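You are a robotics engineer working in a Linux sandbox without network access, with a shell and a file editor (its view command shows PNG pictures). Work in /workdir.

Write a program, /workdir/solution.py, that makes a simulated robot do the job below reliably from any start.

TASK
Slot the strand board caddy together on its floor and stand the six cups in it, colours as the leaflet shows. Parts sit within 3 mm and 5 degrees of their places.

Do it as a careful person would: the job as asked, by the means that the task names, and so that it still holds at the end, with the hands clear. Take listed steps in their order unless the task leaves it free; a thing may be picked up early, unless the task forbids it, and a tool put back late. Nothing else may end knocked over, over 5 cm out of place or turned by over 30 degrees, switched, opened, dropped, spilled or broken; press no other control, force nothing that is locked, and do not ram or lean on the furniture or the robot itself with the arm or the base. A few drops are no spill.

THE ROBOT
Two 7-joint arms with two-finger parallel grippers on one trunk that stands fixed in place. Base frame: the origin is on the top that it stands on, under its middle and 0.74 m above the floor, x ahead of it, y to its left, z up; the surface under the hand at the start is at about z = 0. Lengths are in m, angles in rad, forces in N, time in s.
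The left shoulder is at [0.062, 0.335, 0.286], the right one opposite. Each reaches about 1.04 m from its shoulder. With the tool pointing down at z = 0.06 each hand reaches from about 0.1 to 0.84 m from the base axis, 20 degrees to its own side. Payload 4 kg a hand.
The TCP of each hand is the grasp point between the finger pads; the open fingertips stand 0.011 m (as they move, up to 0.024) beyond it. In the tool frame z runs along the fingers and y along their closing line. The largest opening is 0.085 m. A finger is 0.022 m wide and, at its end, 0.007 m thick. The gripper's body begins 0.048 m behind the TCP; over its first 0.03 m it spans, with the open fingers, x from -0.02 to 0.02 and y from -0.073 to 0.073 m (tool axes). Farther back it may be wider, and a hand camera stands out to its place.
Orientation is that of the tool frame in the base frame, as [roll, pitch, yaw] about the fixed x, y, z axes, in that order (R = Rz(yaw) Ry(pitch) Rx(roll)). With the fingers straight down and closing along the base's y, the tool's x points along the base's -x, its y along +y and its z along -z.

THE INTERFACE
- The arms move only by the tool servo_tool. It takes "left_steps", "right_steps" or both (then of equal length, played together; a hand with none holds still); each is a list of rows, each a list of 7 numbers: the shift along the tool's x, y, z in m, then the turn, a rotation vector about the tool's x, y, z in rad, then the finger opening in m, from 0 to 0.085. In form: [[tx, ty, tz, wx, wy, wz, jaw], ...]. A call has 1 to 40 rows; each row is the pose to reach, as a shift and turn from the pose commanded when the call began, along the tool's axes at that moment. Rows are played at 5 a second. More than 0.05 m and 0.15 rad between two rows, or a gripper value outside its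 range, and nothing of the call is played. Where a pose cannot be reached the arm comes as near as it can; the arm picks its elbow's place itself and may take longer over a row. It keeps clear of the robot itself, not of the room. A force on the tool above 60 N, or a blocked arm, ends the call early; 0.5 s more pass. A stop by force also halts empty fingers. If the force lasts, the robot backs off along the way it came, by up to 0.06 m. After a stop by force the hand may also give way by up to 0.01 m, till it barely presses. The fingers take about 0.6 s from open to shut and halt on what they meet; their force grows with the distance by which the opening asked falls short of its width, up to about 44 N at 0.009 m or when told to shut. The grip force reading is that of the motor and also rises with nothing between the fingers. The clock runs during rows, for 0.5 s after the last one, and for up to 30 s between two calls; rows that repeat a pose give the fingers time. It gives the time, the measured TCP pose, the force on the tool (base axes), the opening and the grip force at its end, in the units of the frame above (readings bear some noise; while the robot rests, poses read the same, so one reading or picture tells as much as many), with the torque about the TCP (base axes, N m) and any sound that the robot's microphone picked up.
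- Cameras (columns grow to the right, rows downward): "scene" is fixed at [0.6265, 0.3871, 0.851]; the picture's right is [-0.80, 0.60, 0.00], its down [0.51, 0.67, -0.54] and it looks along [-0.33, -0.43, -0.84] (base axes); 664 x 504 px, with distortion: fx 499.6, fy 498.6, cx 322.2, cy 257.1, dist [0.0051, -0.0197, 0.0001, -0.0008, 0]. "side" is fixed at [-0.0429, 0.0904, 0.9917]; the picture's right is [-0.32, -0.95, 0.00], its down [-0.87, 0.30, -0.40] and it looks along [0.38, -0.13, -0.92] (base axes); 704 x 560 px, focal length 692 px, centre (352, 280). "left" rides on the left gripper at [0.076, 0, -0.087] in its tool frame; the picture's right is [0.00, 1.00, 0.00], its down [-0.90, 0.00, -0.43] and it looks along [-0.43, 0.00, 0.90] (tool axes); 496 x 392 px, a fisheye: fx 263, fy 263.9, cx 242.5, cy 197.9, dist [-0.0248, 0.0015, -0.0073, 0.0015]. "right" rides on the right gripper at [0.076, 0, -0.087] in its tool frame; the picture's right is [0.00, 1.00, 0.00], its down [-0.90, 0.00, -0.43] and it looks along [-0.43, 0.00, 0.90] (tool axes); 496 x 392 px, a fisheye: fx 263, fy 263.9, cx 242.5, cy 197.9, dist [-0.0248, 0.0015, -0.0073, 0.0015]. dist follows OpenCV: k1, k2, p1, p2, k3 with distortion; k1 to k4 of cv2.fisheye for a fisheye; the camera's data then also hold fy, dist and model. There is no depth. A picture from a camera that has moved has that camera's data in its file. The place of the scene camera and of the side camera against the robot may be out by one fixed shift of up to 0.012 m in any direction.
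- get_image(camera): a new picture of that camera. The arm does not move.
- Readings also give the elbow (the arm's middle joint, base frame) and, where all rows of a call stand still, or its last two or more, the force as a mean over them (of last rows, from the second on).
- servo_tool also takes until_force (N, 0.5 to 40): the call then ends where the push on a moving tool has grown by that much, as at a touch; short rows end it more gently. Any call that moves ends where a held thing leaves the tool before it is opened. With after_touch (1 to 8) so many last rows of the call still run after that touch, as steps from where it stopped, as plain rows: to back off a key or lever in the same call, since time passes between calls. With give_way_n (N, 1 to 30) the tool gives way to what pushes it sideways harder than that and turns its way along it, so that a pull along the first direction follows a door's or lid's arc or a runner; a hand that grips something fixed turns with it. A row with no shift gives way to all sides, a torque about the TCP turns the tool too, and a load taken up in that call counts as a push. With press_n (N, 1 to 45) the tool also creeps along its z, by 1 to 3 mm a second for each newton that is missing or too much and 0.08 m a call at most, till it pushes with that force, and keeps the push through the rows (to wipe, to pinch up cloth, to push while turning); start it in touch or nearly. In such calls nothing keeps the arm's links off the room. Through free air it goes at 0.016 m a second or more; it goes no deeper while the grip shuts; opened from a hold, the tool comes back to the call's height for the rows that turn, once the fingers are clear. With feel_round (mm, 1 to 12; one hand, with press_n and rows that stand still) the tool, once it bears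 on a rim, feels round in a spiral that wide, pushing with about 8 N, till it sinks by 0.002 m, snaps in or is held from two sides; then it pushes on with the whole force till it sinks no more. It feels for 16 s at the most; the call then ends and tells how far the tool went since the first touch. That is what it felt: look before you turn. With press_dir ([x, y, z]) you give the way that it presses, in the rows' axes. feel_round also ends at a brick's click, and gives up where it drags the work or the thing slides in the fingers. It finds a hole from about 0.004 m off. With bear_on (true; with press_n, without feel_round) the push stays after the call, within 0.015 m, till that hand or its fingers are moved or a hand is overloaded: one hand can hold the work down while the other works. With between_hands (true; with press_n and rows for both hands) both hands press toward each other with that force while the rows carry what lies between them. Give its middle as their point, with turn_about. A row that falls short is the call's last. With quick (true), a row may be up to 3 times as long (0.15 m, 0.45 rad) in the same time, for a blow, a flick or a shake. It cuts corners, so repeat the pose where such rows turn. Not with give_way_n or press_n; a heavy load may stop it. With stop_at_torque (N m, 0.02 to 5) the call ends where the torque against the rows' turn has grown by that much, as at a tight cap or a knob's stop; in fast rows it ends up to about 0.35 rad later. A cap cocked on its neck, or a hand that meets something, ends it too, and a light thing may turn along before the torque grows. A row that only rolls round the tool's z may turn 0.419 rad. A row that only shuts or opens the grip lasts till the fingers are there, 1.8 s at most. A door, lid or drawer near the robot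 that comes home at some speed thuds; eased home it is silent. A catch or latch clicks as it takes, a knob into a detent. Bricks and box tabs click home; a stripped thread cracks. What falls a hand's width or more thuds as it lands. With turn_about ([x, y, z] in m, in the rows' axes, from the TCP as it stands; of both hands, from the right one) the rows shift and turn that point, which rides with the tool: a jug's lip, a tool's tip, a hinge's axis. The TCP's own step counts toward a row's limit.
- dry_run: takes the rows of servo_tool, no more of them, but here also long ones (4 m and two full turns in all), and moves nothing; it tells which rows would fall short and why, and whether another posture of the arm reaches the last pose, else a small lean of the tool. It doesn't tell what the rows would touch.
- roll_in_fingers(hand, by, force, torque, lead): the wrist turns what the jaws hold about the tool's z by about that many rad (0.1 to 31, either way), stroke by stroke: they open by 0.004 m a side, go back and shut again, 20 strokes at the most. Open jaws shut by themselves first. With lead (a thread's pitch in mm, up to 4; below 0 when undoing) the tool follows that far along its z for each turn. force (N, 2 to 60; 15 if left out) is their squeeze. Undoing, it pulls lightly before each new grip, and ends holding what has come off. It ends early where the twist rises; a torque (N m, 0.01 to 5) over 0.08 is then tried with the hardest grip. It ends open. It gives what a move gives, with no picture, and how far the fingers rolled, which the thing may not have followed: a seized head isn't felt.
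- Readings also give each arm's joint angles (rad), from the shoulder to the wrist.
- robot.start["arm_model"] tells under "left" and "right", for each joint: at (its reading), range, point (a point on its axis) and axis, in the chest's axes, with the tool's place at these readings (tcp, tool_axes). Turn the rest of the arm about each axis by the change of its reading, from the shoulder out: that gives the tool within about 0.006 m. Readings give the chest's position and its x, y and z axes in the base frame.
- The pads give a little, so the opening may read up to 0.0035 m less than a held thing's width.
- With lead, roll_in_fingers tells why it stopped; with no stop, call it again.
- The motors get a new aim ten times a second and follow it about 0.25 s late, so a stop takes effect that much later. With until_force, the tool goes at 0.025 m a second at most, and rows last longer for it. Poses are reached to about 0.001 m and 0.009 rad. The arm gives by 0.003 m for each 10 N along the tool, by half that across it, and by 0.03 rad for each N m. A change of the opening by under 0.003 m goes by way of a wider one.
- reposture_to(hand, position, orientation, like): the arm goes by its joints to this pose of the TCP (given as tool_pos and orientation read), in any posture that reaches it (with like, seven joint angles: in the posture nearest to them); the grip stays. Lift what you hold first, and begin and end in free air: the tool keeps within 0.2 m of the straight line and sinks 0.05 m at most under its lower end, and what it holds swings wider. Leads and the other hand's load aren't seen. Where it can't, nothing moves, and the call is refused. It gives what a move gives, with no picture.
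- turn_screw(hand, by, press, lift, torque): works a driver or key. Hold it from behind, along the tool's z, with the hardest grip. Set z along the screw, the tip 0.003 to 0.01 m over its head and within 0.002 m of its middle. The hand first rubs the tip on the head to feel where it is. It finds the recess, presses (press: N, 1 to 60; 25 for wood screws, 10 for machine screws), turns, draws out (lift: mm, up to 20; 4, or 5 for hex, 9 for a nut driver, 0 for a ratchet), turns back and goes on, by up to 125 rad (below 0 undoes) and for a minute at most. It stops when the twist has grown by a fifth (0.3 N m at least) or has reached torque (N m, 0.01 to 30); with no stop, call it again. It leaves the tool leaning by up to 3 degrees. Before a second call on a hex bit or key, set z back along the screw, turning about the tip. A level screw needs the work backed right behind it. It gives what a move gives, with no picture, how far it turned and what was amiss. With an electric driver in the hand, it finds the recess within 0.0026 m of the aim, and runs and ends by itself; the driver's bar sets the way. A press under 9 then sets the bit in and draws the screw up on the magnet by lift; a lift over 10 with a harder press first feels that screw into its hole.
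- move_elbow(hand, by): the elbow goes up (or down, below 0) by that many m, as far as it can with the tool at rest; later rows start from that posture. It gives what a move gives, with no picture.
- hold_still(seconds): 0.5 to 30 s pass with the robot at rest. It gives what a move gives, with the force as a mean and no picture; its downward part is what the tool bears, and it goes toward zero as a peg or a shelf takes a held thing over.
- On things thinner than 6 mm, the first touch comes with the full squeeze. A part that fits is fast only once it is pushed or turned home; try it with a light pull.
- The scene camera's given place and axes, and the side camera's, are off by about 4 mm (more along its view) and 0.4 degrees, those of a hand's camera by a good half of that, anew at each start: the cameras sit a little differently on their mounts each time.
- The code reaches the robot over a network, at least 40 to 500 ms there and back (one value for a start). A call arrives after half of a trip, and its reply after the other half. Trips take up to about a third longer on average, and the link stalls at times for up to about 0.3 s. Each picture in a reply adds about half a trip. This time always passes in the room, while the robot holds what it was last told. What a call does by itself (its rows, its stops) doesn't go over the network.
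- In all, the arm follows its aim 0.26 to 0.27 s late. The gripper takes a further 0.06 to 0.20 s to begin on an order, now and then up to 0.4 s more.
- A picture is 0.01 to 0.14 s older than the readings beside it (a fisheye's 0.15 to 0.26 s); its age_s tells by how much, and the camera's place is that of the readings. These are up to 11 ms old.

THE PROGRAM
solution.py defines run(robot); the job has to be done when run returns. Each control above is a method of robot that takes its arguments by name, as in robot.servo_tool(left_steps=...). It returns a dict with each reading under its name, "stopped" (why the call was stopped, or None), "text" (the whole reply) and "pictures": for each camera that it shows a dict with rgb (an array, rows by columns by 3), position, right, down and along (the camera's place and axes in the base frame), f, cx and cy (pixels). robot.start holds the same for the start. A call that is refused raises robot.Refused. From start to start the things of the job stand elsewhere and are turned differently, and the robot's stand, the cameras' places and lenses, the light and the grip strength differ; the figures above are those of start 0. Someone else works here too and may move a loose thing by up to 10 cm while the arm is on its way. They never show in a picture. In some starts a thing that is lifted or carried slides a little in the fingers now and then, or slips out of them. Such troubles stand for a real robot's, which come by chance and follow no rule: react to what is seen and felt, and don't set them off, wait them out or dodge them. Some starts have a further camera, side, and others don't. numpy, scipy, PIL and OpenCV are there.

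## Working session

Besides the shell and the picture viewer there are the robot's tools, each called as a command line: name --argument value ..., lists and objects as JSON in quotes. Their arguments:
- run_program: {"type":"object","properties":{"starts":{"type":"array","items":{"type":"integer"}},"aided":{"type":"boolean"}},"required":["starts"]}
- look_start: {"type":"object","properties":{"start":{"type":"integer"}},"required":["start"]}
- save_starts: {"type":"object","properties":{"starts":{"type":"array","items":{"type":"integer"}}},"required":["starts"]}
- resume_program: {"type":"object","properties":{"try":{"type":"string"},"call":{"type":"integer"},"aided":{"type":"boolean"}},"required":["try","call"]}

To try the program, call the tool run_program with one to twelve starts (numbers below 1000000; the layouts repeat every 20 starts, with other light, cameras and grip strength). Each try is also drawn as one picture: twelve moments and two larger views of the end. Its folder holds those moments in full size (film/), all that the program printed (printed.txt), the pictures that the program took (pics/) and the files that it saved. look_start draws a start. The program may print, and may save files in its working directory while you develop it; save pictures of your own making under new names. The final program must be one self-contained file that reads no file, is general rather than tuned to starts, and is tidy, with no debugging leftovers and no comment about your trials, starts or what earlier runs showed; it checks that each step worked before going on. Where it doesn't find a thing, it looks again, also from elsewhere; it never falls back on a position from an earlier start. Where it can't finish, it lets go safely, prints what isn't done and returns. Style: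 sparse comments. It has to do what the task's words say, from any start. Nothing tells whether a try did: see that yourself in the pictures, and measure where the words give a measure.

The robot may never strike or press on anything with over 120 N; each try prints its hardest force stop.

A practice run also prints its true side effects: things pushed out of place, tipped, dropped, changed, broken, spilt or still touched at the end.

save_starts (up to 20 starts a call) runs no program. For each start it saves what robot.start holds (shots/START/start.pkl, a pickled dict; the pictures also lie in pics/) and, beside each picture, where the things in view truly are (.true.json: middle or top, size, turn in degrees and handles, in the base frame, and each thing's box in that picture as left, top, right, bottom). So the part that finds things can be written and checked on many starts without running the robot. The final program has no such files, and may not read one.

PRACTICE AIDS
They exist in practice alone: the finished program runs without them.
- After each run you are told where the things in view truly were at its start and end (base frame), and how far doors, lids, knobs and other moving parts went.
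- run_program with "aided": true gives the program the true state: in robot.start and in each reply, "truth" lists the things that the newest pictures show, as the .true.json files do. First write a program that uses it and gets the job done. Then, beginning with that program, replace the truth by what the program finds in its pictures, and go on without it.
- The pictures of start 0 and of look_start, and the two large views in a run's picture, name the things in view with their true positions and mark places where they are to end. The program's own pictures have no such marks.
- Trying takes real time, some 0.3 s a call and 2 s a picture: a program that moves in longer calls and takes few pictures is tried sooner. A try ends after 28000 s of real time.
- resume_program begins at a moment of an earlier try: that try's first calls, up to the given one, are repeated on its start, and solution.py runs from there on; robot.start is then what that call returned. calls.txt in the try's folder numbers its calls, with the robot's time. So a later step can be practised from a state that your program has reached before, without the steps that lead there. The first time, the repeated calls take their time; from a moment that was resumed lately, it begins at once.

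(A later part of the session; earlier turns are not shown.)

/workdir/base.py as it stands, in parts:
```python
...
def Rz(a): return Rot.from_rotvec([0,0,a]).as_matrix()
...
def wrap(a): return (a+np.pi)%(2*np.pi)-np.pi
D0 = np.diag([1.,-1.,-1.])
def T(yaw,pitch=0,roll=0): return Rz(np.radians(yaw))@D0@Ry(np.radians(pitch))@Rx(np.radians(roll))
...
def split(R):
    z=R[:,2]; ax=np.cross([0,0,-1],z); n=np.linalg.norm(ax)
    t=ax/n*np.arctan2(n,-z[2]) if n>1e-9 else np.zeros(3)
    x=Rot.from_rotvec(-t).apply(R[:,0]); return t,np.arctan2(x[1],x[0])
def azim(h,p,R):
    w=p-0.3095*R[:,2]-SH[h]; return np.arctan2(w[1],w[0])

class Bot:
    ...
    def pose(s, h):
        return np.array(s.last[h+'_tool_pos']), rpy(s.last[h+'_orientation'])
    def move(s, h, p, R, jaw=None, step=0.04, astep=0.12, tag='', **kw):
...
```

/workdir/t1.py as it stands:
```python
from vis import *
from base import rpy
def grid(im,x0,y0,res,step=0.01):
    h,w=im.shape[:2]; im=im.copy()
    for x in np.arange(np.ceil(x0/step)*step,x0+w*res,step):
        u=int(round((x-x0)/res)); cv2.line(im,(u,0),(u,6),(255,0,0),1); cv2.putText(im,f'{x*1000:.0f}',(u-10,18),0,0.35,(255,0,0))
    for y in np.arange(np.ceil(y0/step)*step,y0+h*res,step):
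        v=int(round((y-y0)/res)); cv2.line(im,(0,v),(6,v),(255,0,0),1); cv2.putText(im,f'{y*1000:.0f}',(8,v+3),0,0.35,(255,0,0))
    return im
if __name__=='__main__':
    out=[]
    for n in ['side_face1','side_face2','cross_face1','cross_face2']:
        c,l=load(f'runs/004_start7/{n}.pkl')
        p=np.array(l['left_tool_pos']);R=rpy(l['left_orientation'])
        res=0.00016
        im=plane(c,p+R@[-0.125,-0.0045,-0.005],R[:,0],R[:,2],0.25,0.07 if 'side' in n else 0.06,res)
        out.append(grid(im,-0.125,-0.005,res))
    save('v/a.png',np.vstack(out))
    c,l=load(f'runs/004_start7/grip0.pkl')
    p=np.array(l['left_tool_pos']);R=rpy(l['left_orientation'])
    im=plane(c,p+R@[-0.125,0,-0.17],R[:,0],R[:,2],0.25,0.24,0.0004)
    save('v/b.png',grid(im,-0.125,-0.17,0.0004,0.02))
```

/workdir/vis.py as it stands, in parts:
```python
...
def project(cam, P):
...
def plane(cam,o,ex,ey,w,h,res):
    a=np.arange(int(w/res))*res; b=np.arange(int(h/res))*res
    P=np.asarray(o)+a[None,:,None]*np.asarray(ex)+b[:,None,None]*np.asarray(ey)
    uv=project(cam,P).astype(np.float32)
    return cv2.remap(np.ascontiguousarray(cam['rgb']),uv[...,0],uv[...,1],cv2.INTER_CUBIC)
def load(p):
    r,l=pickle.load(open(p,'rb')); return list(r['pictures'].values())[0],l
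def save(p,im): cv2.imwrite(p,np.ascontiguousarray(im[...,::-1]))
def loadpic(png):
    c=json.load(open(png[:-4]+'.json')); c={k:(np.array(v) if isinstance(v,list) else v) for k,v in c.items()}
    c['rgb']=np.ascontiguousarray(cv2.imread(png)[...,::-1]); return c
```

View /workdir/v/a.png

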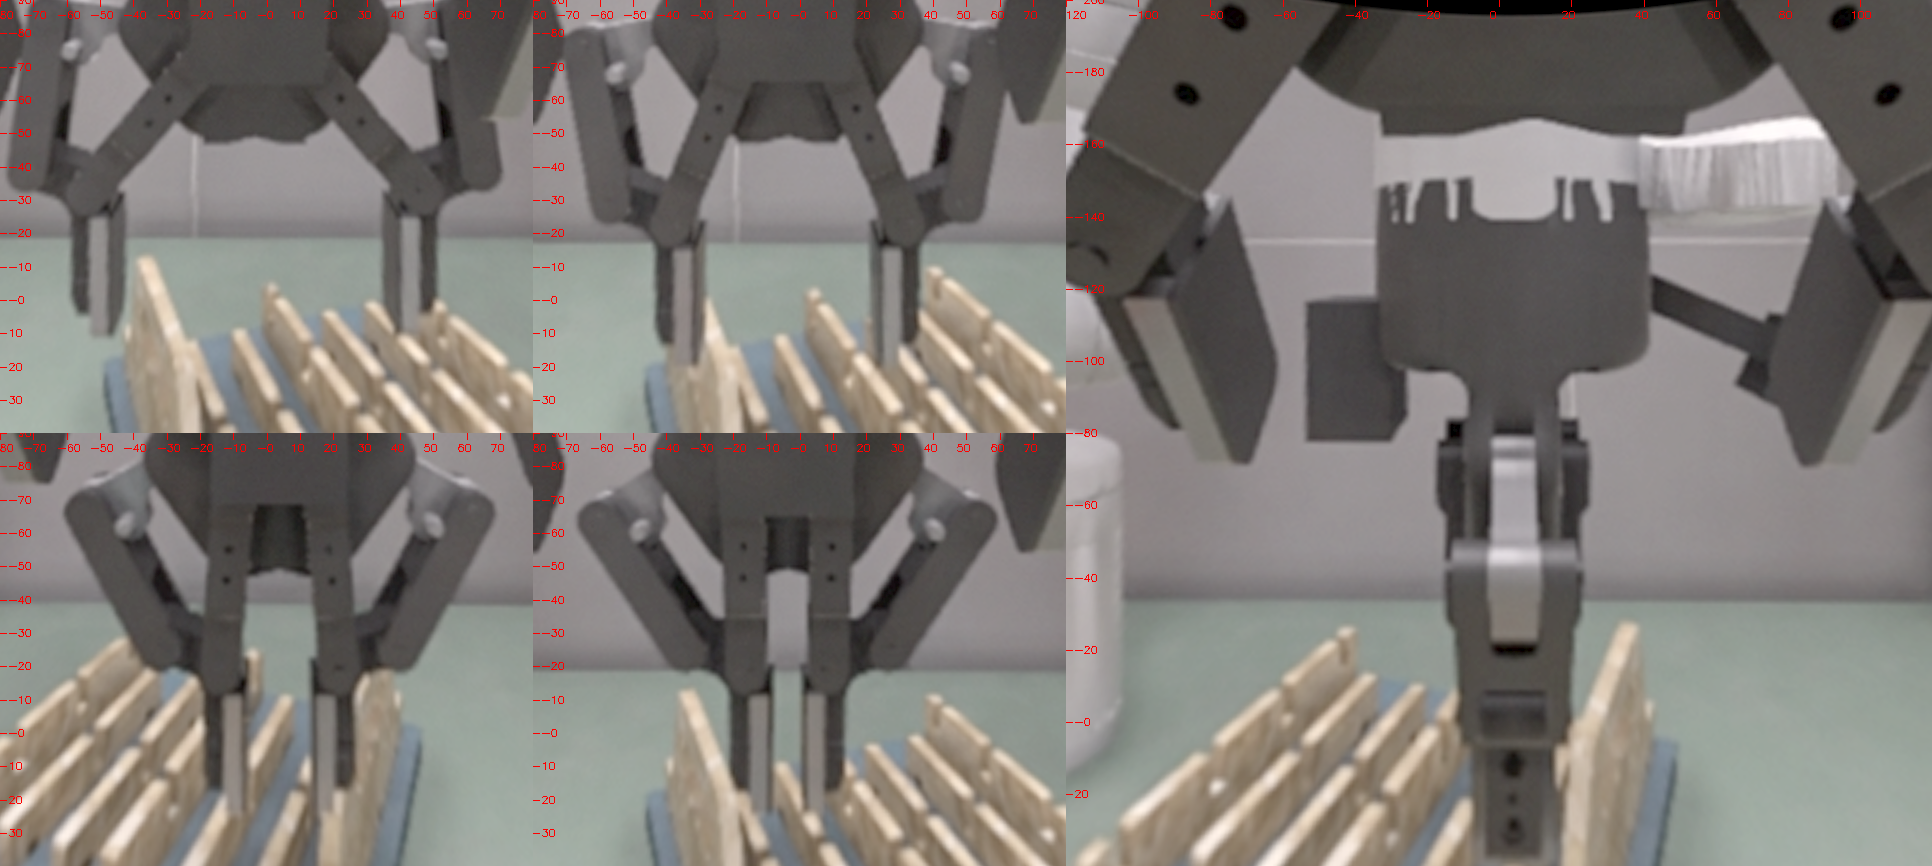

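View /workdir/v/b.png

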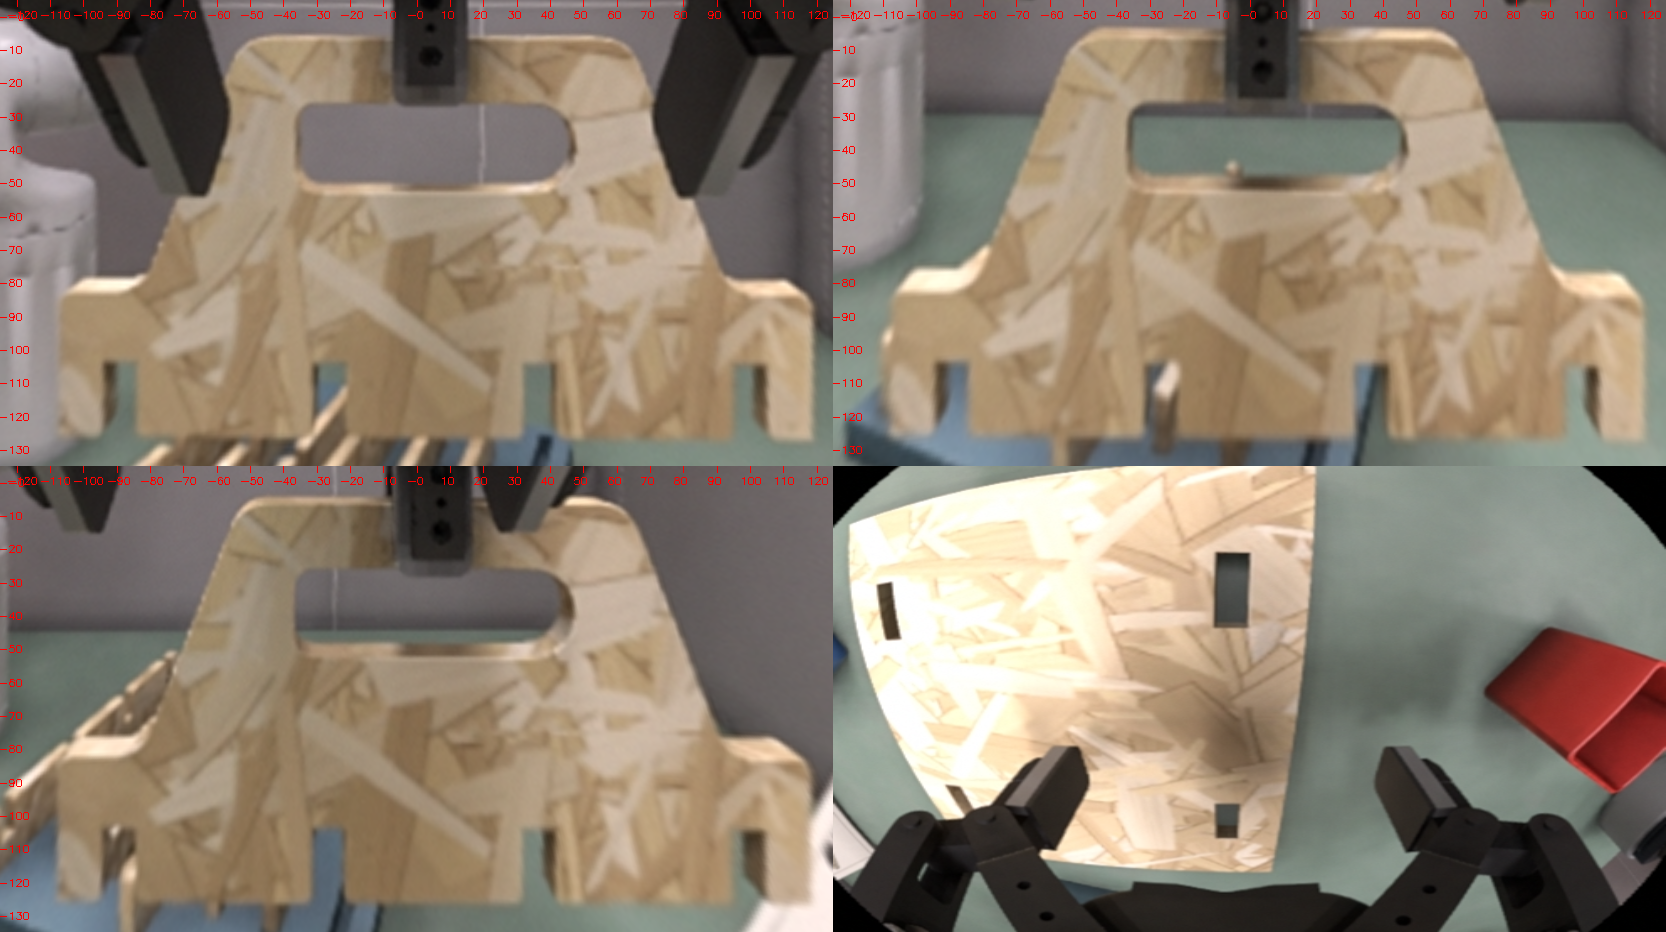

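```bash
cd /workdir
cat > t3.py <<'E'
from t1 import *
out=[]
for n in ['floor1','floor2']:
    c,l=load(f'runs/005_start15/{n}.pkl')
    im=plane(c,[0.27,-0.19,0.012],[0,1,0],[1,0,0],0.06,0.04,0.0001)
    out.append(grid(im,0,0,0.0001,0.005))
c,l=load(f'runs/005_start15/cup0.pkl')
out.append(cv2.resize(c['rgb'][30:230,100:400],(600,400),interpolation=cv2.INTER_CUBIC)[:out[0].shape[0],:out[0].shape[1]])
a=np.radians(14); ex=np.array([np.cos(a),np.sin(a),0]); ey=np.array([np.sin(a),-np.cos(a),0])
im=plane(c,np.array([0.353,-0.267,0.062])-0.045*ex-0.03*ey,ex,ey,0.09,0.06,0.00015)
out.append(cv2.resize(grid(im,-0.045,-0.03,0.00015,0.005),out[0].shape[1::-1]))
save('v/a.png',np.vstack([np.hstack(out[:2]),np.hstack(out[2:])]))
E
python3 t3.py
cat base.py > solution.py; cat >> solution.py <<'E'

def run(robot):
    b = Bot(robot)
    b.move('left',[0.40,0.15,0.3],T(-90))
    b.move('left',[0.354,-0.03,0.10],T(-90))
    p0,R0=b.pose('left')
    cum=np.zeros(6)
    def go(d,n=1,hold=0,**kw):
        nonlocal cum
        d=np.array(d,float)/1000
        cum+=d
        b.last=robot.servo_tool(left_steps=[[*map(float,d*(i+1)/n),0.085] for i in range(n)]+[[*map(float,d),0.085]]*hold,**kw)
        p,R=b.pose('left')
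        print(np.round(d*1000,1),'err',np.round((R0.T@(p-p0)-cum[:3])*1000,1),np.round((Rot.from_matrix(R0.T@R).as_rotvec()-cum[3:])*1000),b.last['left_joint angles'],b.last['left_force'],b.last['t'])
    for k in range(3): go([0]*6)
    go([0]*6,hold=10)
    for k in range(6): go([0,0.3,0,0,0,0])
    for k in range(6): go([0,-0.3,0,0,0,0])
    for k in range(5): go([0,0,0,0,0,2])
    for k in range(5): go([0,0,0,0,0,-2])
    for k in range(2):
        go([0,0,-20,0,0,0],4)
        go([0,0,20,0,0,0],4)
    for k in range(2):
        go([0,0,-20,0,0,0],4,hold=8)
        go([0,0,20,0,0,0],4,hold=8)
    for k in range(2):
        go([0,0,-20,0,0,0],20)
        go([0,0,20,0,0,0],20)
    for k in range(6): go([0,0,2,0,0,0],2)
    for k in range(2):
        go([0,0,-20,0,0,0],4,until_force=5)
        go([0,0,20,0,0,0],4,until_force=5)
E
```

```text
(no output)
```

View /workdir/v/a.png

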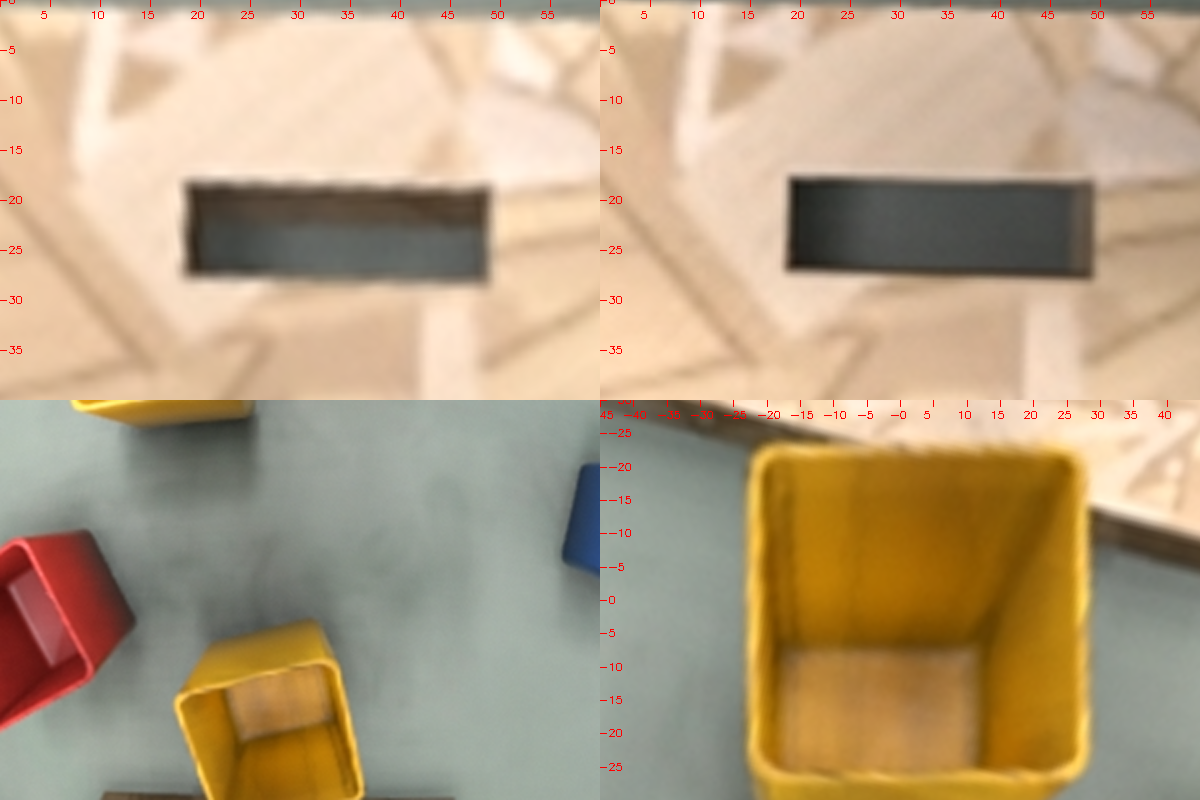

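run_program --starts '[15]'

```text
start 15: the program ran to its end; ended at 85 s after 50 calls; force stops 0; side effects: none; picture: runs/006_start15/film.png
truly, at the start (base frame, m): caddy floor middle [0.354, -0.094, 0.006], turned -91.0 degrees; caddy side middle [0.225, 0.262, 0.034], turned -109.0 degrees; caddy side middle [0.327, 0.226, 0.034], turned -109.0 degrees; cross board middle [0.259, 0.25, 0.028], turned -109.0 degrees; cross board middle [0.293, 0.238, 0.028], turned -109.0 degrees; cross board middle [0.361, 0.214, 0.028], turned -109.0 degrees; cross board middle [0.395, 0.202, 0.028], turned -109.0 degrees; handle board middle [0.428, 0.19, 0.066], turned -109.0 degrees; red parts cup middle [0.164, -0.114, 0.031], turned 58.0 degrees; red parts cup middle [0.44, -0.305, 0.031], turned 114.0 degrees; yellow parts cup middle [0.353, -0.267, 0.031], turned 104.0 degrees; yellow parts cup middle [0.385, -0.399, 0.031], turned -178.0 degrees; blue parts cup middle [0.495, -0.144, 0.031], turned 123.0 degrees; blue parts cup middle [0.204, -0.345, 0.031], turned 170.0 degrees; slotted board holder middle [0.327, 0.226, 0.011], turned -109.0 degrees; caddy leaflet middle [0.664, -0.122, 0.133], turned -92.0 degrees
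truly, at the end (base frame, m): caddy floor middle [0.354, -0.094, 0.006], turned -91.0 degrees; caddy side middle [0.225, 0.262, 0.034], turned -109.0 degrees; caddy side middle [0.327, 0.226, 0.034], turned -109.0 degrees; cross board middle [0.259, 0.25, 0.028], turned -109.0 degrees; cross board middle [0.293, 0.238, 0.028], turned -109.0 degrees; cross board middle [0.361, 0.214, 0.028], turned -109.0 degrees; cross board middle [0.395, 0.202, 0.028], turned -109.0 degrees; handle board middle [0.428, 0.19, 0.066], turned -109.0 degrees; red parts cup middle [0.164, -0.114, 0.031], turned 58.0 degrees; red parts cup middle [0.44, -0.305, 0.031], turned 114.0 degrees; yellow parts cup middle [0.353, -0.267, 0.031], turned 104.0 degrees; yellow parts cup middle [0.385, -0.399, 0.031], turned -178.0 degrees; blue parts cup middle [0.495, -0.144, 0.031], turned 123.0 degrees; blue parts cup middle [0.204, -0.345, 0.031], turned 170.0 degrees; slotted board holder middle [0.327, 0.226, 0.011], turned -109.0 degrees; caddy leaflet middle [0.664, -0.122, 0.133], turned -92.0 degrees
[-0.5, -0.4, 0.0] 37.8
[ 0.  0. 20.  0.  0.  0.] err [ 0.2 -0.9  1.4] [0. 0. 0.] [0.695, 0.637, -0.284, 1.731, 0.232, 0.81, 0.487] [0.7, 0.3, -0.5] 39.4
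[  0.   0. -20.   0.   0.   0.] err [ 1.2 -0.9  0.7] [0. 0. 0.] [0.688, 0.604, -0.298, 1.709, 0.22, 0.866, 0.496] [-1.3, -0.1, -0.2] 42.5
[ 0.  0. 20.  0.  0.  0.] err [0.6 0.3 0.6] [0. 0. 0.] [0.71, 0.63, -0.265, 1.735, 0.213, 0.808, 0.499] [0.1, 0.1, -0.3] 45.7
[  0.   0. -20.   0.   0.   0.] err [ 0.4 -0.8  0.8] [0. 0. 0.] [0.702, 0.6, -0.276, 1.712, 0.202, 0.86, 0.511] [0.7, 0.4, -0.2] 48.9
[ 0.  0. 20.  0.  0.  0.] err [ 0.5 -0.9  0.7] [0. 0. 0.] [0.709, 0.634, -0.267, 1.731, 0.215, 0.808, 0.501] [-0.5, 0.7, 0.5] 52.1
[  0.   0. -20.   0.   0.   0.] err [-0.  -0.4  0.6] [0. 0. 0.] [0.7, 0.599, -0.278, 1.714, 0.204, 0.86, 0.51] [0.9, 0.2, -0.5] 56.8
[ 0.  0. 20.  0.  0.  0.] err [ 0.6 -0.2  1.4] [-2.  0. -0.] [0.707, 0.632, -0.269, 1.733, 0.216, 0.808, 0.499] [-0.3, 0.3, -0.4] 61.6
[  0.   0. -20.   0.   0.   0.] err [-0.1 -0.6  0.2] [0. 0. 0.] [0.698, 0.599, -0.279, 1.712, 0.206, 0.862, 0.51] [-0.2, 0.2, -0.6] 66.4
[ 0.  0. 20.  0.  0.  0.] err [-0.  -0.2 -0. ] [0. 0. 0.] [0.705, 0.63, -0.271, 1.733, 0.218, 0.81, 0.497] [0.6, -0.1, -0.1] 71.2
[0. 0. 2. 0. 0. 0.] err [ 0.1 -0.4  0.6] [0. 0. 0.] [0.707, 0.635, -0.269, 1.735, 0.22, 0.805, 0.497] [0.6, -0.4, -0.5] 72.3
[0. 0. 2. 0. 0. 0.] err [ 0.2 -0.4  0.8] [0. 0. 0.] [0.707, 0.639, -0.269, 1.737, 0.222, 0.798, 0.496] [-0.6, 0.2, -0.4] 73.5
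[0. 0. 2. 0. 0. 0.] err [ 0.5 -0.2  1.3] [0. 0. 0.] [0.709, 0.644, -0.267, 1.738, 0.223, 0.792, 0.494] [-0.2, 0.4, -0.8] 74.7
[0. 0. 2. 0. 0. 0.] err [-0.2  0.7  0.5] [0. 0. 0.] [0.71, 0.642, -0.267, 1.744, 0.223, 0.787, 0.492] [-0.8, 0.3, 0.1] 75.8
[0. 0. 2. 0. 0. 0.] err [0.2 0.4 0.8] [0. 0. 0.] [0.71, 0.648, -0.265, 1.744, 0.225, 0.782, 0.49] [-0.2, 0.3, 0.2] 77.0
[0. 0. 2. 0. 0. 0.] err [0.3 0.3 1.1] [-2.  0. -0.] [0.712, 0.653, -0.264, 1.745, 0.227, 0.777, 0.489] [-0.2, 1.4, 0.1] 78.2
[  0.   0. -20.   0.   0.   0.] err [ 0.2 -0.5  0.3] [0. 0. 0.] [0.702, 0.618, -0.276, 1.724, 0.215, 0.831, 0.501] [-0.2, -0.1, 0.1] 79.8
[ 0.  0. 20.  0.  0.  0.] err [ 0.8 -0.7  1. ] [-2.  0. -0.] [0.71, 0.654, -0.265, 1.742, 0.227, 0.78, 0.49] [0.3, -0.6, 0.0] 81.3
[  0.   0. -20.   0.   0.   0.] err [ 0.6 -0.2  0.5] [0. 0. 0.] [0.702, 0.62, -0.278, 1.724, 0.216, 0.831, 0.499] [0.4, 1.0, -0.7] 82.9
[ 0.  0. 20.  0.  0.  0.] err [ 0.7 -0.5  0.7] [-2.  0. -0.] [0.709, 0.654, -0.267, 1.742, 0.229, 0.78, 0.489] [0.1, 0.5, 0.4] 84.5
```

```bash
cd /workdir; head -32 runs/006_start15/printed.txt | cut -c1-150; cat runs/006_start15/calls.txt | head -5 | cut -c1-300
```

```text
mv l [0.4  0.15 0.3 ] e [0.  0.1 0. ] [ 0. -4.  4.]  3.5 q [ 0.26  0.21 -0.28  1.66  0.06  1.28  1.02] el [0.14 0.31 0.7 ]
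mv l [ 0.354 -0.03   0.1  ] e [-1.6  0.7  0.9] [ 2.  2. -5.]  5.9 q [ 0.7   0.63 -0.28  1.74  0.23  0.81  0.49] el [0.25 0.18 0.63]
[0. 0. 0. 0. 0. 0.] err [-0.3  0.1 -0.2] [0. 0. 0.] [0.698, 0.632, -0.283, 1.735, 0.229, 0.81, 0.489] [0.1, -0.2, 0.5] 6.8
[0. 0. 0. 0. 0. 0.] err [-0.3  0.1 -0.2] [0. 0. 0.] [0.698, 0.632, -0.283, 1.735, 0.229, 0.81, 0.489] [-0.3, -0.1, -0.4] 7.8
[0. 0. 0. 0. 0. 0.] err [-0.3  0.1 -0.2] [0. 0. 0.] [0.698, 0.632, -0.283, 1.735, 0.229, 0.81, 0.489] [-0.4, 0.8, -0.6] 8.8
[0. 0. 0. 0. 0. 0.] err [-0.3  0.1 -0.2] [0. 0. 0.] [0.698, 0.632, -0.283, 1.735, 0.229, 0.81, 0.489] [0.0, -0.1, 0.0] 11.7
[0.  0.3 0.  0.  0.  0. ] err [-0.3 -0.2 -0.2] [0. 0. 0.] [0.698, 0.632, -0.283, 1.735, 0.229, 0.81, 0.489] [0.4, 0.1, -0.7] 12.7
[0.  0.3 0.  0.  0.  0. ] err [-0.3 -0.3  0.9] [0. 0. 0.] [0.698, 0.634, -0.283, 1.735, 0.229, 0.808, 0.487] [0.2, -0.3, -0.3] 13.7
[0.  0.3 0.  0.  0.  0. ] err [0.  0.4 1.4] [0. 0. 0.] [0.7, 0.632, -0.283, 1.738, 0.229, 0.806, 0.485] [-0.2, 0.2, -0.2] 14.6
[0.  0.3 0.  0.  0.  0. ] err [ 0.  -0.   1.3] [0. 0. 0.] [0.7, 0.632, -0.283, 1.738, 0.229, 0.806, 0.485] [0.5, 0.1, -0.1] 15.6
[0.  0.3 0.  0.  0.  0. ] err [ 0.  -0.3  1.4] [0. 0. 0.] [0.7, 0.632, -0.283, 1.738, 0.229, 0.806, 0.485] [-0.7, 0.9, 0.2] 16.6
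[0.  0.3 0.  0.  0.  0. ] err [ 0.  -0.6  1.4] [0. 0. 0.] [0.7, 0.632, -0.283, 1.738, 0.229, 0.806, 0.485] [0.0, 0.1, 0.8] 17.5
[ 0.  -0.3  0.   0.   0.   0. ] err [ 1.1 -0.6  1.3] [0. 0. 0.] [0.702, 0.634, -0.283, 1.735, 0.229, 0.808, 0.485] [0.5, -0.8, 0.8] 18.5
[ 0.  -0.3  0.   0.   0.   0. ] err [ 1.  -0.   0.1] [0. 0. 0.] [0.7, 0.632, -0.283, 1.735, 0.229, 0.81, 0.485] [0.2, -0.5, -0.3] 19.5
[ 0.  -0.3  0.   0.   0.   0. ] err [1.  0.2 0.1] [0. 0. 0.] [0.7, 0.632, -0.283, 1.735, 0.229, 0.81, 0.485] [0.6, 0.3, -0.3] 20.5
[ 0.  -0.3  0.   0.   0.   0. ] err [ 0.6 -0.4  0.4] [0. 0. 0.] [0.698, 0.634, -0.283, 1.731, 0.229, 0.812, 0.487] [-0.4, -0.7, 0.1] 21.4
[ 0.  -0.3  0.   0.   0.   0. ] err [ 0.6 -0.1  0.3] [0. 0. 0.] [0.698, 0.634, -0.283, 1.733, 0.229, 0.812, 0.487] [0.6, -0.3, -0.7] 22.4
[ 0.  -0.3  0.   0.   0.   0. ] err [0.7 0.2 0.3] [0. 0. 0.] [0.698, 0.634, -0.283, 1.733, 0.229, 0.812, 0.487] [-0.6, 1.3, -0.8] 23.4
[0. 0. 0. 0. 0. 2.] err [0.6 0.3 0.3] [ 0.  0. -2.] [0.698, 0.634, -0.283, 1.733, 0.229, 0.812, 0.487] [-0.3, 0.7, -0.7] 24.4
[0. 0. 0. 0. 0. 2.] err [0.6 0.3 0.3] [ 0.  0. -4.] [0.698, 0.634, -0.283, 1.733, 0.229, 0.812, 0.487] [0.1, -0.2, 0.0] 25.3
[0. 0. 0. 0. 0. 2.] err [0.6 0.2 0.3] [ 0.  0. -6.] [0.698, 0.634, -0.283, 1.733, 0.229, 0.812, 0.487] [0.7, 0.6, 0.8] 26.3
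[0. 0. 0. 0. 0. 2.] err [0.6 0.2 0.3] [ 0. -0.  1.] [0.696, 0.634, -0.286, 1.731, 0.23, 0.812, 0.494] [-0.4, 0.1, 0.3] 27.3
[0. 0. 0. 0. 0. 2.] err [0.7 0.3 0.4] [ 0. -0. -1.] [0.698, 0.634, -0.286, 1.731, 0.23, 0.812, 0.494] [0.6, 1.1, 0.7] 28.2
[ 0.  0.  0.  0.  0. -2.] err [0.7 0.2 0.4] [ 0. -0.  1.] [0.698, 0.634, -0.286, 1.731, 0.23, 0.812, 0.494] [-0.8, -0.3, -0.2] 29.2
[ 0.  0.  0.  0.  0. -2.] err [0.7 0.3 0.4] [ 0. -0.  3.] [0.698, 0.634, -0.286, 1.731, 0.23, 0.812, 0.494] [-0.2, 0.7, -0.5] 30.2
[ 0.  0.  0.  0.  0. -2.] err [0.7 0.3 0.4] [ 0.  0. -4.] [0.7, 0.634, -0.283, 1.733, 0.229, 0.812, 0.487] [0.6, 0.2, -0.5] 31.2
[ 0.  0.  0.  0.  0. -2.] err [0.7 0.2 0.4] [ 0.  0. -2.] [0.698, 0.634, -0.283, 1.733, 0.229, 0.812, 0.487] [0.2, 0.9, 0.3] 32.1
[ 0.  0.  0.  0.  0. -2.] err [0.7 0.2 0.4] [0. 0. 0.] [0.698, 0.634, -0.283, 1.733, 0.229, 0.812, 0.487] [0.2, -0.1, -0.3] 33.1
[  0.   0. -20.   0.   0.   0.] err [ 0.3 -0.7  0.1] [0. 0. 0.] [0.688, 0.6, -0.295, 1.712, 0.216, 0.862, 0.499] [-0.5, -0.3, 0.2] 34.7
[ 0.  0. 20.  0.  0.  0.] err [-0.6 -0.4  0.4] [-2.  0. -0.] [0.695, 0.634, -0.284, 1.733, 0.23, 0.812, 0.489] [-0.3, -1.1, -0.3] 36.2
[  0.   0. -20.   0.   0.   0.] err [-0.3 -0.2  0.7] [0. 0. 0.] [0.688, 0.602, -0.297, 1.714, 0.218, 0.862, 0.497] [-0.5, -0.4, 0.0] 37.8
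[ 0.  0. 20.  0.  0.  0.] err [ 0.2 -0.9  1.4] [0. 0. 0.] [0.695, 0.637, -0.284, 1.731, 0.232, 0.81, 0.487] [0.7, 0.3, -0.5] 39.4
1 3.5 s servo_tool
2 5.9 s servo_tool
3 6.8 s servo_tool
4 7.8 s servo_tool
5 8.8 s servo_tool
```

```bash
cd /workdir; ls -l --time-style=full-iso runs/005_start15/{solution.py,film.png} runs/005_start15/pics | head -12 | cut -c24-
cat > t4.py <<'E'
from t1 import *
out=[]
for s,cam in [(3,'scene'),(15,'scene'),(10,'scene'),(9,'scene')]:
    c=loadpic(f'shots/{s}/pics/000_{cam}.png'); im=c['rgb'].copy()
    def line(a,b,col):
        uv=project(c,np.linspace(a,b,20)); cv2.polylines(im,[np.int32(uv*16)],False,col,1,cv2.LINE_AA,4)
    for z in (0,0.07):
        for x in (-0.1,-0.05,0,0.05): line([x,-0.05,z],[x,0.05,z],(255,0,0) if z else (0,0,255))
        for y in (-0.05,0,0.05): line([-0.1,y,z],[0.05,y,z],(255,0,0) if z else (0,0,255))
    for x in (0,-0.1,-0.2): line([x,0,0],[x,0,1.0],(0,255,0))
    for z in np.arange(0.2,1.01,0.2): line([0,0,z],[-0.2,0,z],(0,255,0))
    for y in (0.45,0.6): line([0,y,0],[0.8,y,0],(255,0,255))
    for x in (0.7,0.8): line([x,-0.8,0],[x,0.6,0],(255,0,255))
    out.append(im)
save('v/a.png',np.vstack([np.hstack(out[:2]),np.hstack(out[2:])]))
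E
python3 t4.py
```

```text
t 1395536 1970-01-01 00:00:00.000000000 +0000 runs/005_start15/film.png
t    4606 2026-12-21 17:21:54.354376547 +0000 runs/005_start15/solution.py



t    272 1970-01-01 00:00:00.000000000 +0000 000_left.json
t 263334 1970-01-01 00:00:00.000000000 +0000 000_left.png
t    275 1970-01-01 00:00:00.000000000 +0000 000_right.json
t 262229 1970-01-01 00:00:00.000000000 +0000 000_right.png
t    276 1970-01-01 00:00:00.000000000 +0000 000_scene.json
t 437579 1970-01-01 00:00:00.000000000 +0000 000_scene.png
t    195 1970-01-01 00:00:00.000000000 +0000 000_side.json/workdir/t4.py:6: RuntimeWarning: invalid value encountered in cast
  uv=project(c,np.linspace(a,b,20)); cv2.polylines(im,[np.int32(uv*16)],False,col,1,cv2.LINE_AA,4)
```

View /workdir/v/a.png

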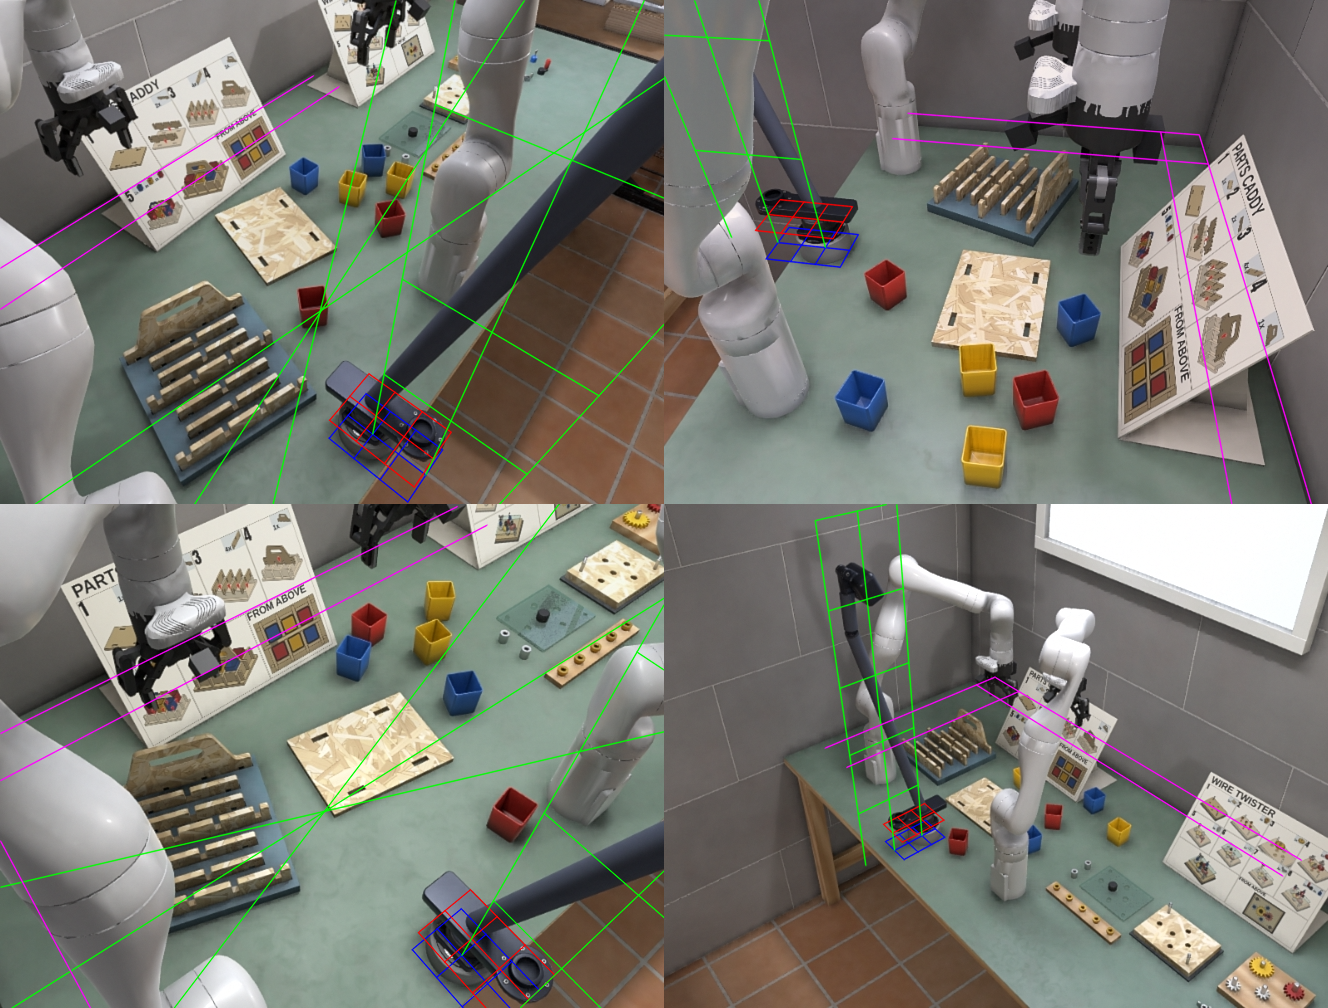

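```bash
cd /workdir
cat > t5.py <<'E'
import re,pickle
from base import *
st=pickle.load(open('shots/15/start.pkl','rb'))
class Kin:
    def __init__(s,m):
        s.at=np.array(m['at']); s.pt=np.array(m['point'])+[0,0,0.2858]; s.ax=np.array(m['axis']); s.ax/=np.linalg.norm(s.ax,axis=1)[:,None]
        s.tcp=np.array(m['tcp'])+[0,0,0.2858]; s.R=Rot.from_matrix(np.array(m['tool_axes']).T).as_matrix(); s.lim=np.array(m['range'])
    def fk(s,q):
        Rs=Rot.from_rotvec(s.ax*(q-s.at)[:,None]).as_matrix()
        R=np.eye(3);t=np.zeros(3);P=[];A=[]
        for i in range(7):
            p=R@s.pt[i]+t; P.append(p);A.append(R@s.ax[i])
            R=R@Rs[i]; t=p-R@s.pt[i]
        return R@s.tcp+t,R@s.R,np.array(P),np.array(A)
    def ik(s,q,p,R,W,k=0,qh=None):
        for it in range(4):
            c,Rc,P,A=s.fk(q)
            J=np.vstack([np.cross(A,c-P).T,A.T]); e=np.r_[p-c,Rot.from_matrix(R@Rc.T).as_rotvec()]
            Jp=(W[:,None]*J.T)@np.linalg.inv((J*W)@J.T+1e-5*np.eye(6))
            q=q+Jp@e
            if k and it==0: q=q+k*(np.eye(7)-Jp@J)@(qh-q)
        return q
seq={'l':[([0.40,0.15,0.3],T(-110)),([0.38,0.03,0.22],T(-90)),([0.38,0.03,0.22],T(-90)),([0.38,0.03,0.22],T(-90)),([0.38,0.03,0.22],T(-90)),([0.38,0.03,0.2],T(0)),([0.38,0.03,0.2],T(90)),([0.38,0.03,0.2],T(90)),([0.428,0.19,0.25],T(-109)),([0.428,0.19,0.166],T(-109)),([0.428,0.19,0.13],T(-109)),([0.428,0.19,0.16],T(-109)),([0.428,0.19,0.3],T(-109)),([0.38,0.1,0.33],T(0)),([0.38,0.02,0.33],T(0))],
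'r':[([0.40,-0.25,0.3],T(-110)),([0.354,-0.094,0.2],T(-90)),([0.354,-0.07,0.1],T(-90)),([0.29,-0.09,0.05],T(-90)),([0.29,-0.09,0.2],T(-90)),([0.353,-0.267,0.12],T(-90)),([0.353,-0.267,0.25],T(-90)),([0.38,-0.056,0.312],T(-90,-40))]}
L=open('runs/005_start15/printed.txt').read().split('\n')
for h in ('left','right'):
    K=Kin(st['arm_model'][h]); obs=[np.array(re.search(r'q \[(.*?)\]',l).group(1).split(),float) for l in L if l.startswith('mv '+h[0])]
    q=K.at.copy(); W=np.ones(7); print(q)
    for (p,R),o in zip(seq[h[0]],obs):
        p=np.array(p);p0,R0,_,_=K.fk(q)
        t0,y0=split(R0); t1,y1=split(R); a0=azim(h,p0,R0); a1=azim(h,p,R)
        r0=wrap(y0-a0); q7=q[6]*(-1 if h=='left' else 1); r0=q7+wrap(r0-q7); dy=wrap(y1-a1)-r0+wrap(a1-a0)
        for f in np.linspace(0,1,41)[1:]:
            q=K.ik(q,p0+(p-p0)*f,Rot.from_rotvec(t0+(t1-t0)*f).as_matrix()@Rz(y0+dy*f)@D0,W)
        print(h[0],np.round(q,2),np.round(q-o,2)); q=K.ik(o,p,R,W)
E
python3 t5.py
```

```text
[ 0.13474  0.40736 -0.55309  1.52245  0.21956  1.27392  2.42653]
l [ 0.22  0.22 -0.33  1.65  0.07  1.29  1.36] [ 0.01  0.01  0.01 -0.   -0.01  0.01  0.01]
l [ 0.53  0.41 -0.31  1.65  0.14  1.1   0.69] [-0.    0.    0.01  0.   -0.   -0.    0.01]
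l [ 0.53  0.41 -0.32  1.65  0.14  1.1   0.69] [ 0.01  0.    0.    0.    0.   -0.   -0.01]
l [ 0.53  0.41 -0.32  1.65  0.14  1.1   0.69] [ 0.01  0.    0.   -0.01 -0.01  0.01  0.01]
l [ 0.52  0.41 -0.32  1.65  0.14  1.1   0.68] [ 0.   -0.01 -0.    0.    0.   -0.   -0.01]
l [ 0.78  0.41  0.04  1.7  -0.02  1.03 -0.73] [ 0.01  0.    0.01 -0.    0.    0.    0.01]
l [ 1.03  0.42  0.4   1.71 -0.19  1.05 -2.14] [-0.02 -0.01 -0.03 -0.    0.01  0.01 -0.01]
l [ 1.05  0.43  0.43  1.71 -0.2   1.05 -2.13] [ 0.   -0.   -0.   -0.    0.    0.01  0.  ]
l [ 0.21  0.27 -0.19  1.74  0.06  1.14  1.49] [ 0.02  0.    0.03  0.   -0.01  0.01  0.02]
l [ 0.2   0.38 -0.21  1.89  0.1   0.88  1.44] [-0.02 -0.01 -0.03  0.    0.02 -0.   -0.02]
l [ 0.24  0.44 -0.17  1.94  0.1   0.76  1.44] [ 0.01  0.    0.    0.    0.   -0.01 -0.01]
l [ 0.23  0.39 -0.18  1.9   0.09  0.86  1.45] [ 0.01  0.    0.01  0.   -0.   -0.   -0.01]
l [ 0.2   0.23 -0.2   1.63  0.05  1.29  1.49] [ 0.   -0.    0.01 -0.   -0.    0.01  0.  ]
l [ 0.59  0.2  -0.04  1.55  0.01  1.38 -0.63] [ 0.01  0.    0.01  0.   -0.   -0.01  0.  ]
l [ 0.71  0.33 -0.09  1.39  0.03  1.43 -0.79] [ 0.01 -0.    0.    0.01 -0.   -0.    0.01]
[-0.5791   0.59097 -1.31109  1.45752  0.56968  1.52158  2.42775]
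r [-0.08  0.13 -0.36  1.75  0.05  1.27 -2.2 ] [-0.04  0.   -0.05 -0.   -0.    0.01  0.01]
r [ 0.3   0.33 -0.48  1.88  0.18  0.97 -2.43] [ 0.02 -0.01  0.03 -0.   -0.01 -0.01  0.02]
r [ 0.42  0.54 -0.42  1.97  0.33  0.7  -2.61] [ 0.02 -0.    0.02  0.   -0.01 -0.    0.01]
r [ 0.55  0.56 -0.34  2.21  0.43  0.43 -2.81] [-0.05  0.01 -0.08  0.    0.09  0.01 -0.1 ]
r [ 0.44  0.22 -0.43  2.01  0.12  0.93 -2.5 ] [-0.01  0.   -0.02  0.    0.02  0.   -0.02]
r [-0.    0.31 -0.26  2.24  0.14  0.61 -1.93] [ 0.02 -0.    0.02 -0.   -0.   -0.01  0.01]
r [-0.09  0.06 -0.31  2.    0.02  1.09 -1.8 ] [-0.03  0.   -0.02 -0.    0.    0.01  0.01]
r [-0.1   0.15 -0.37  1.94 -0.76  1.   -1.43] [-0.01 -0.   -0.02  0.    0.   -0.01 -0.01]
```

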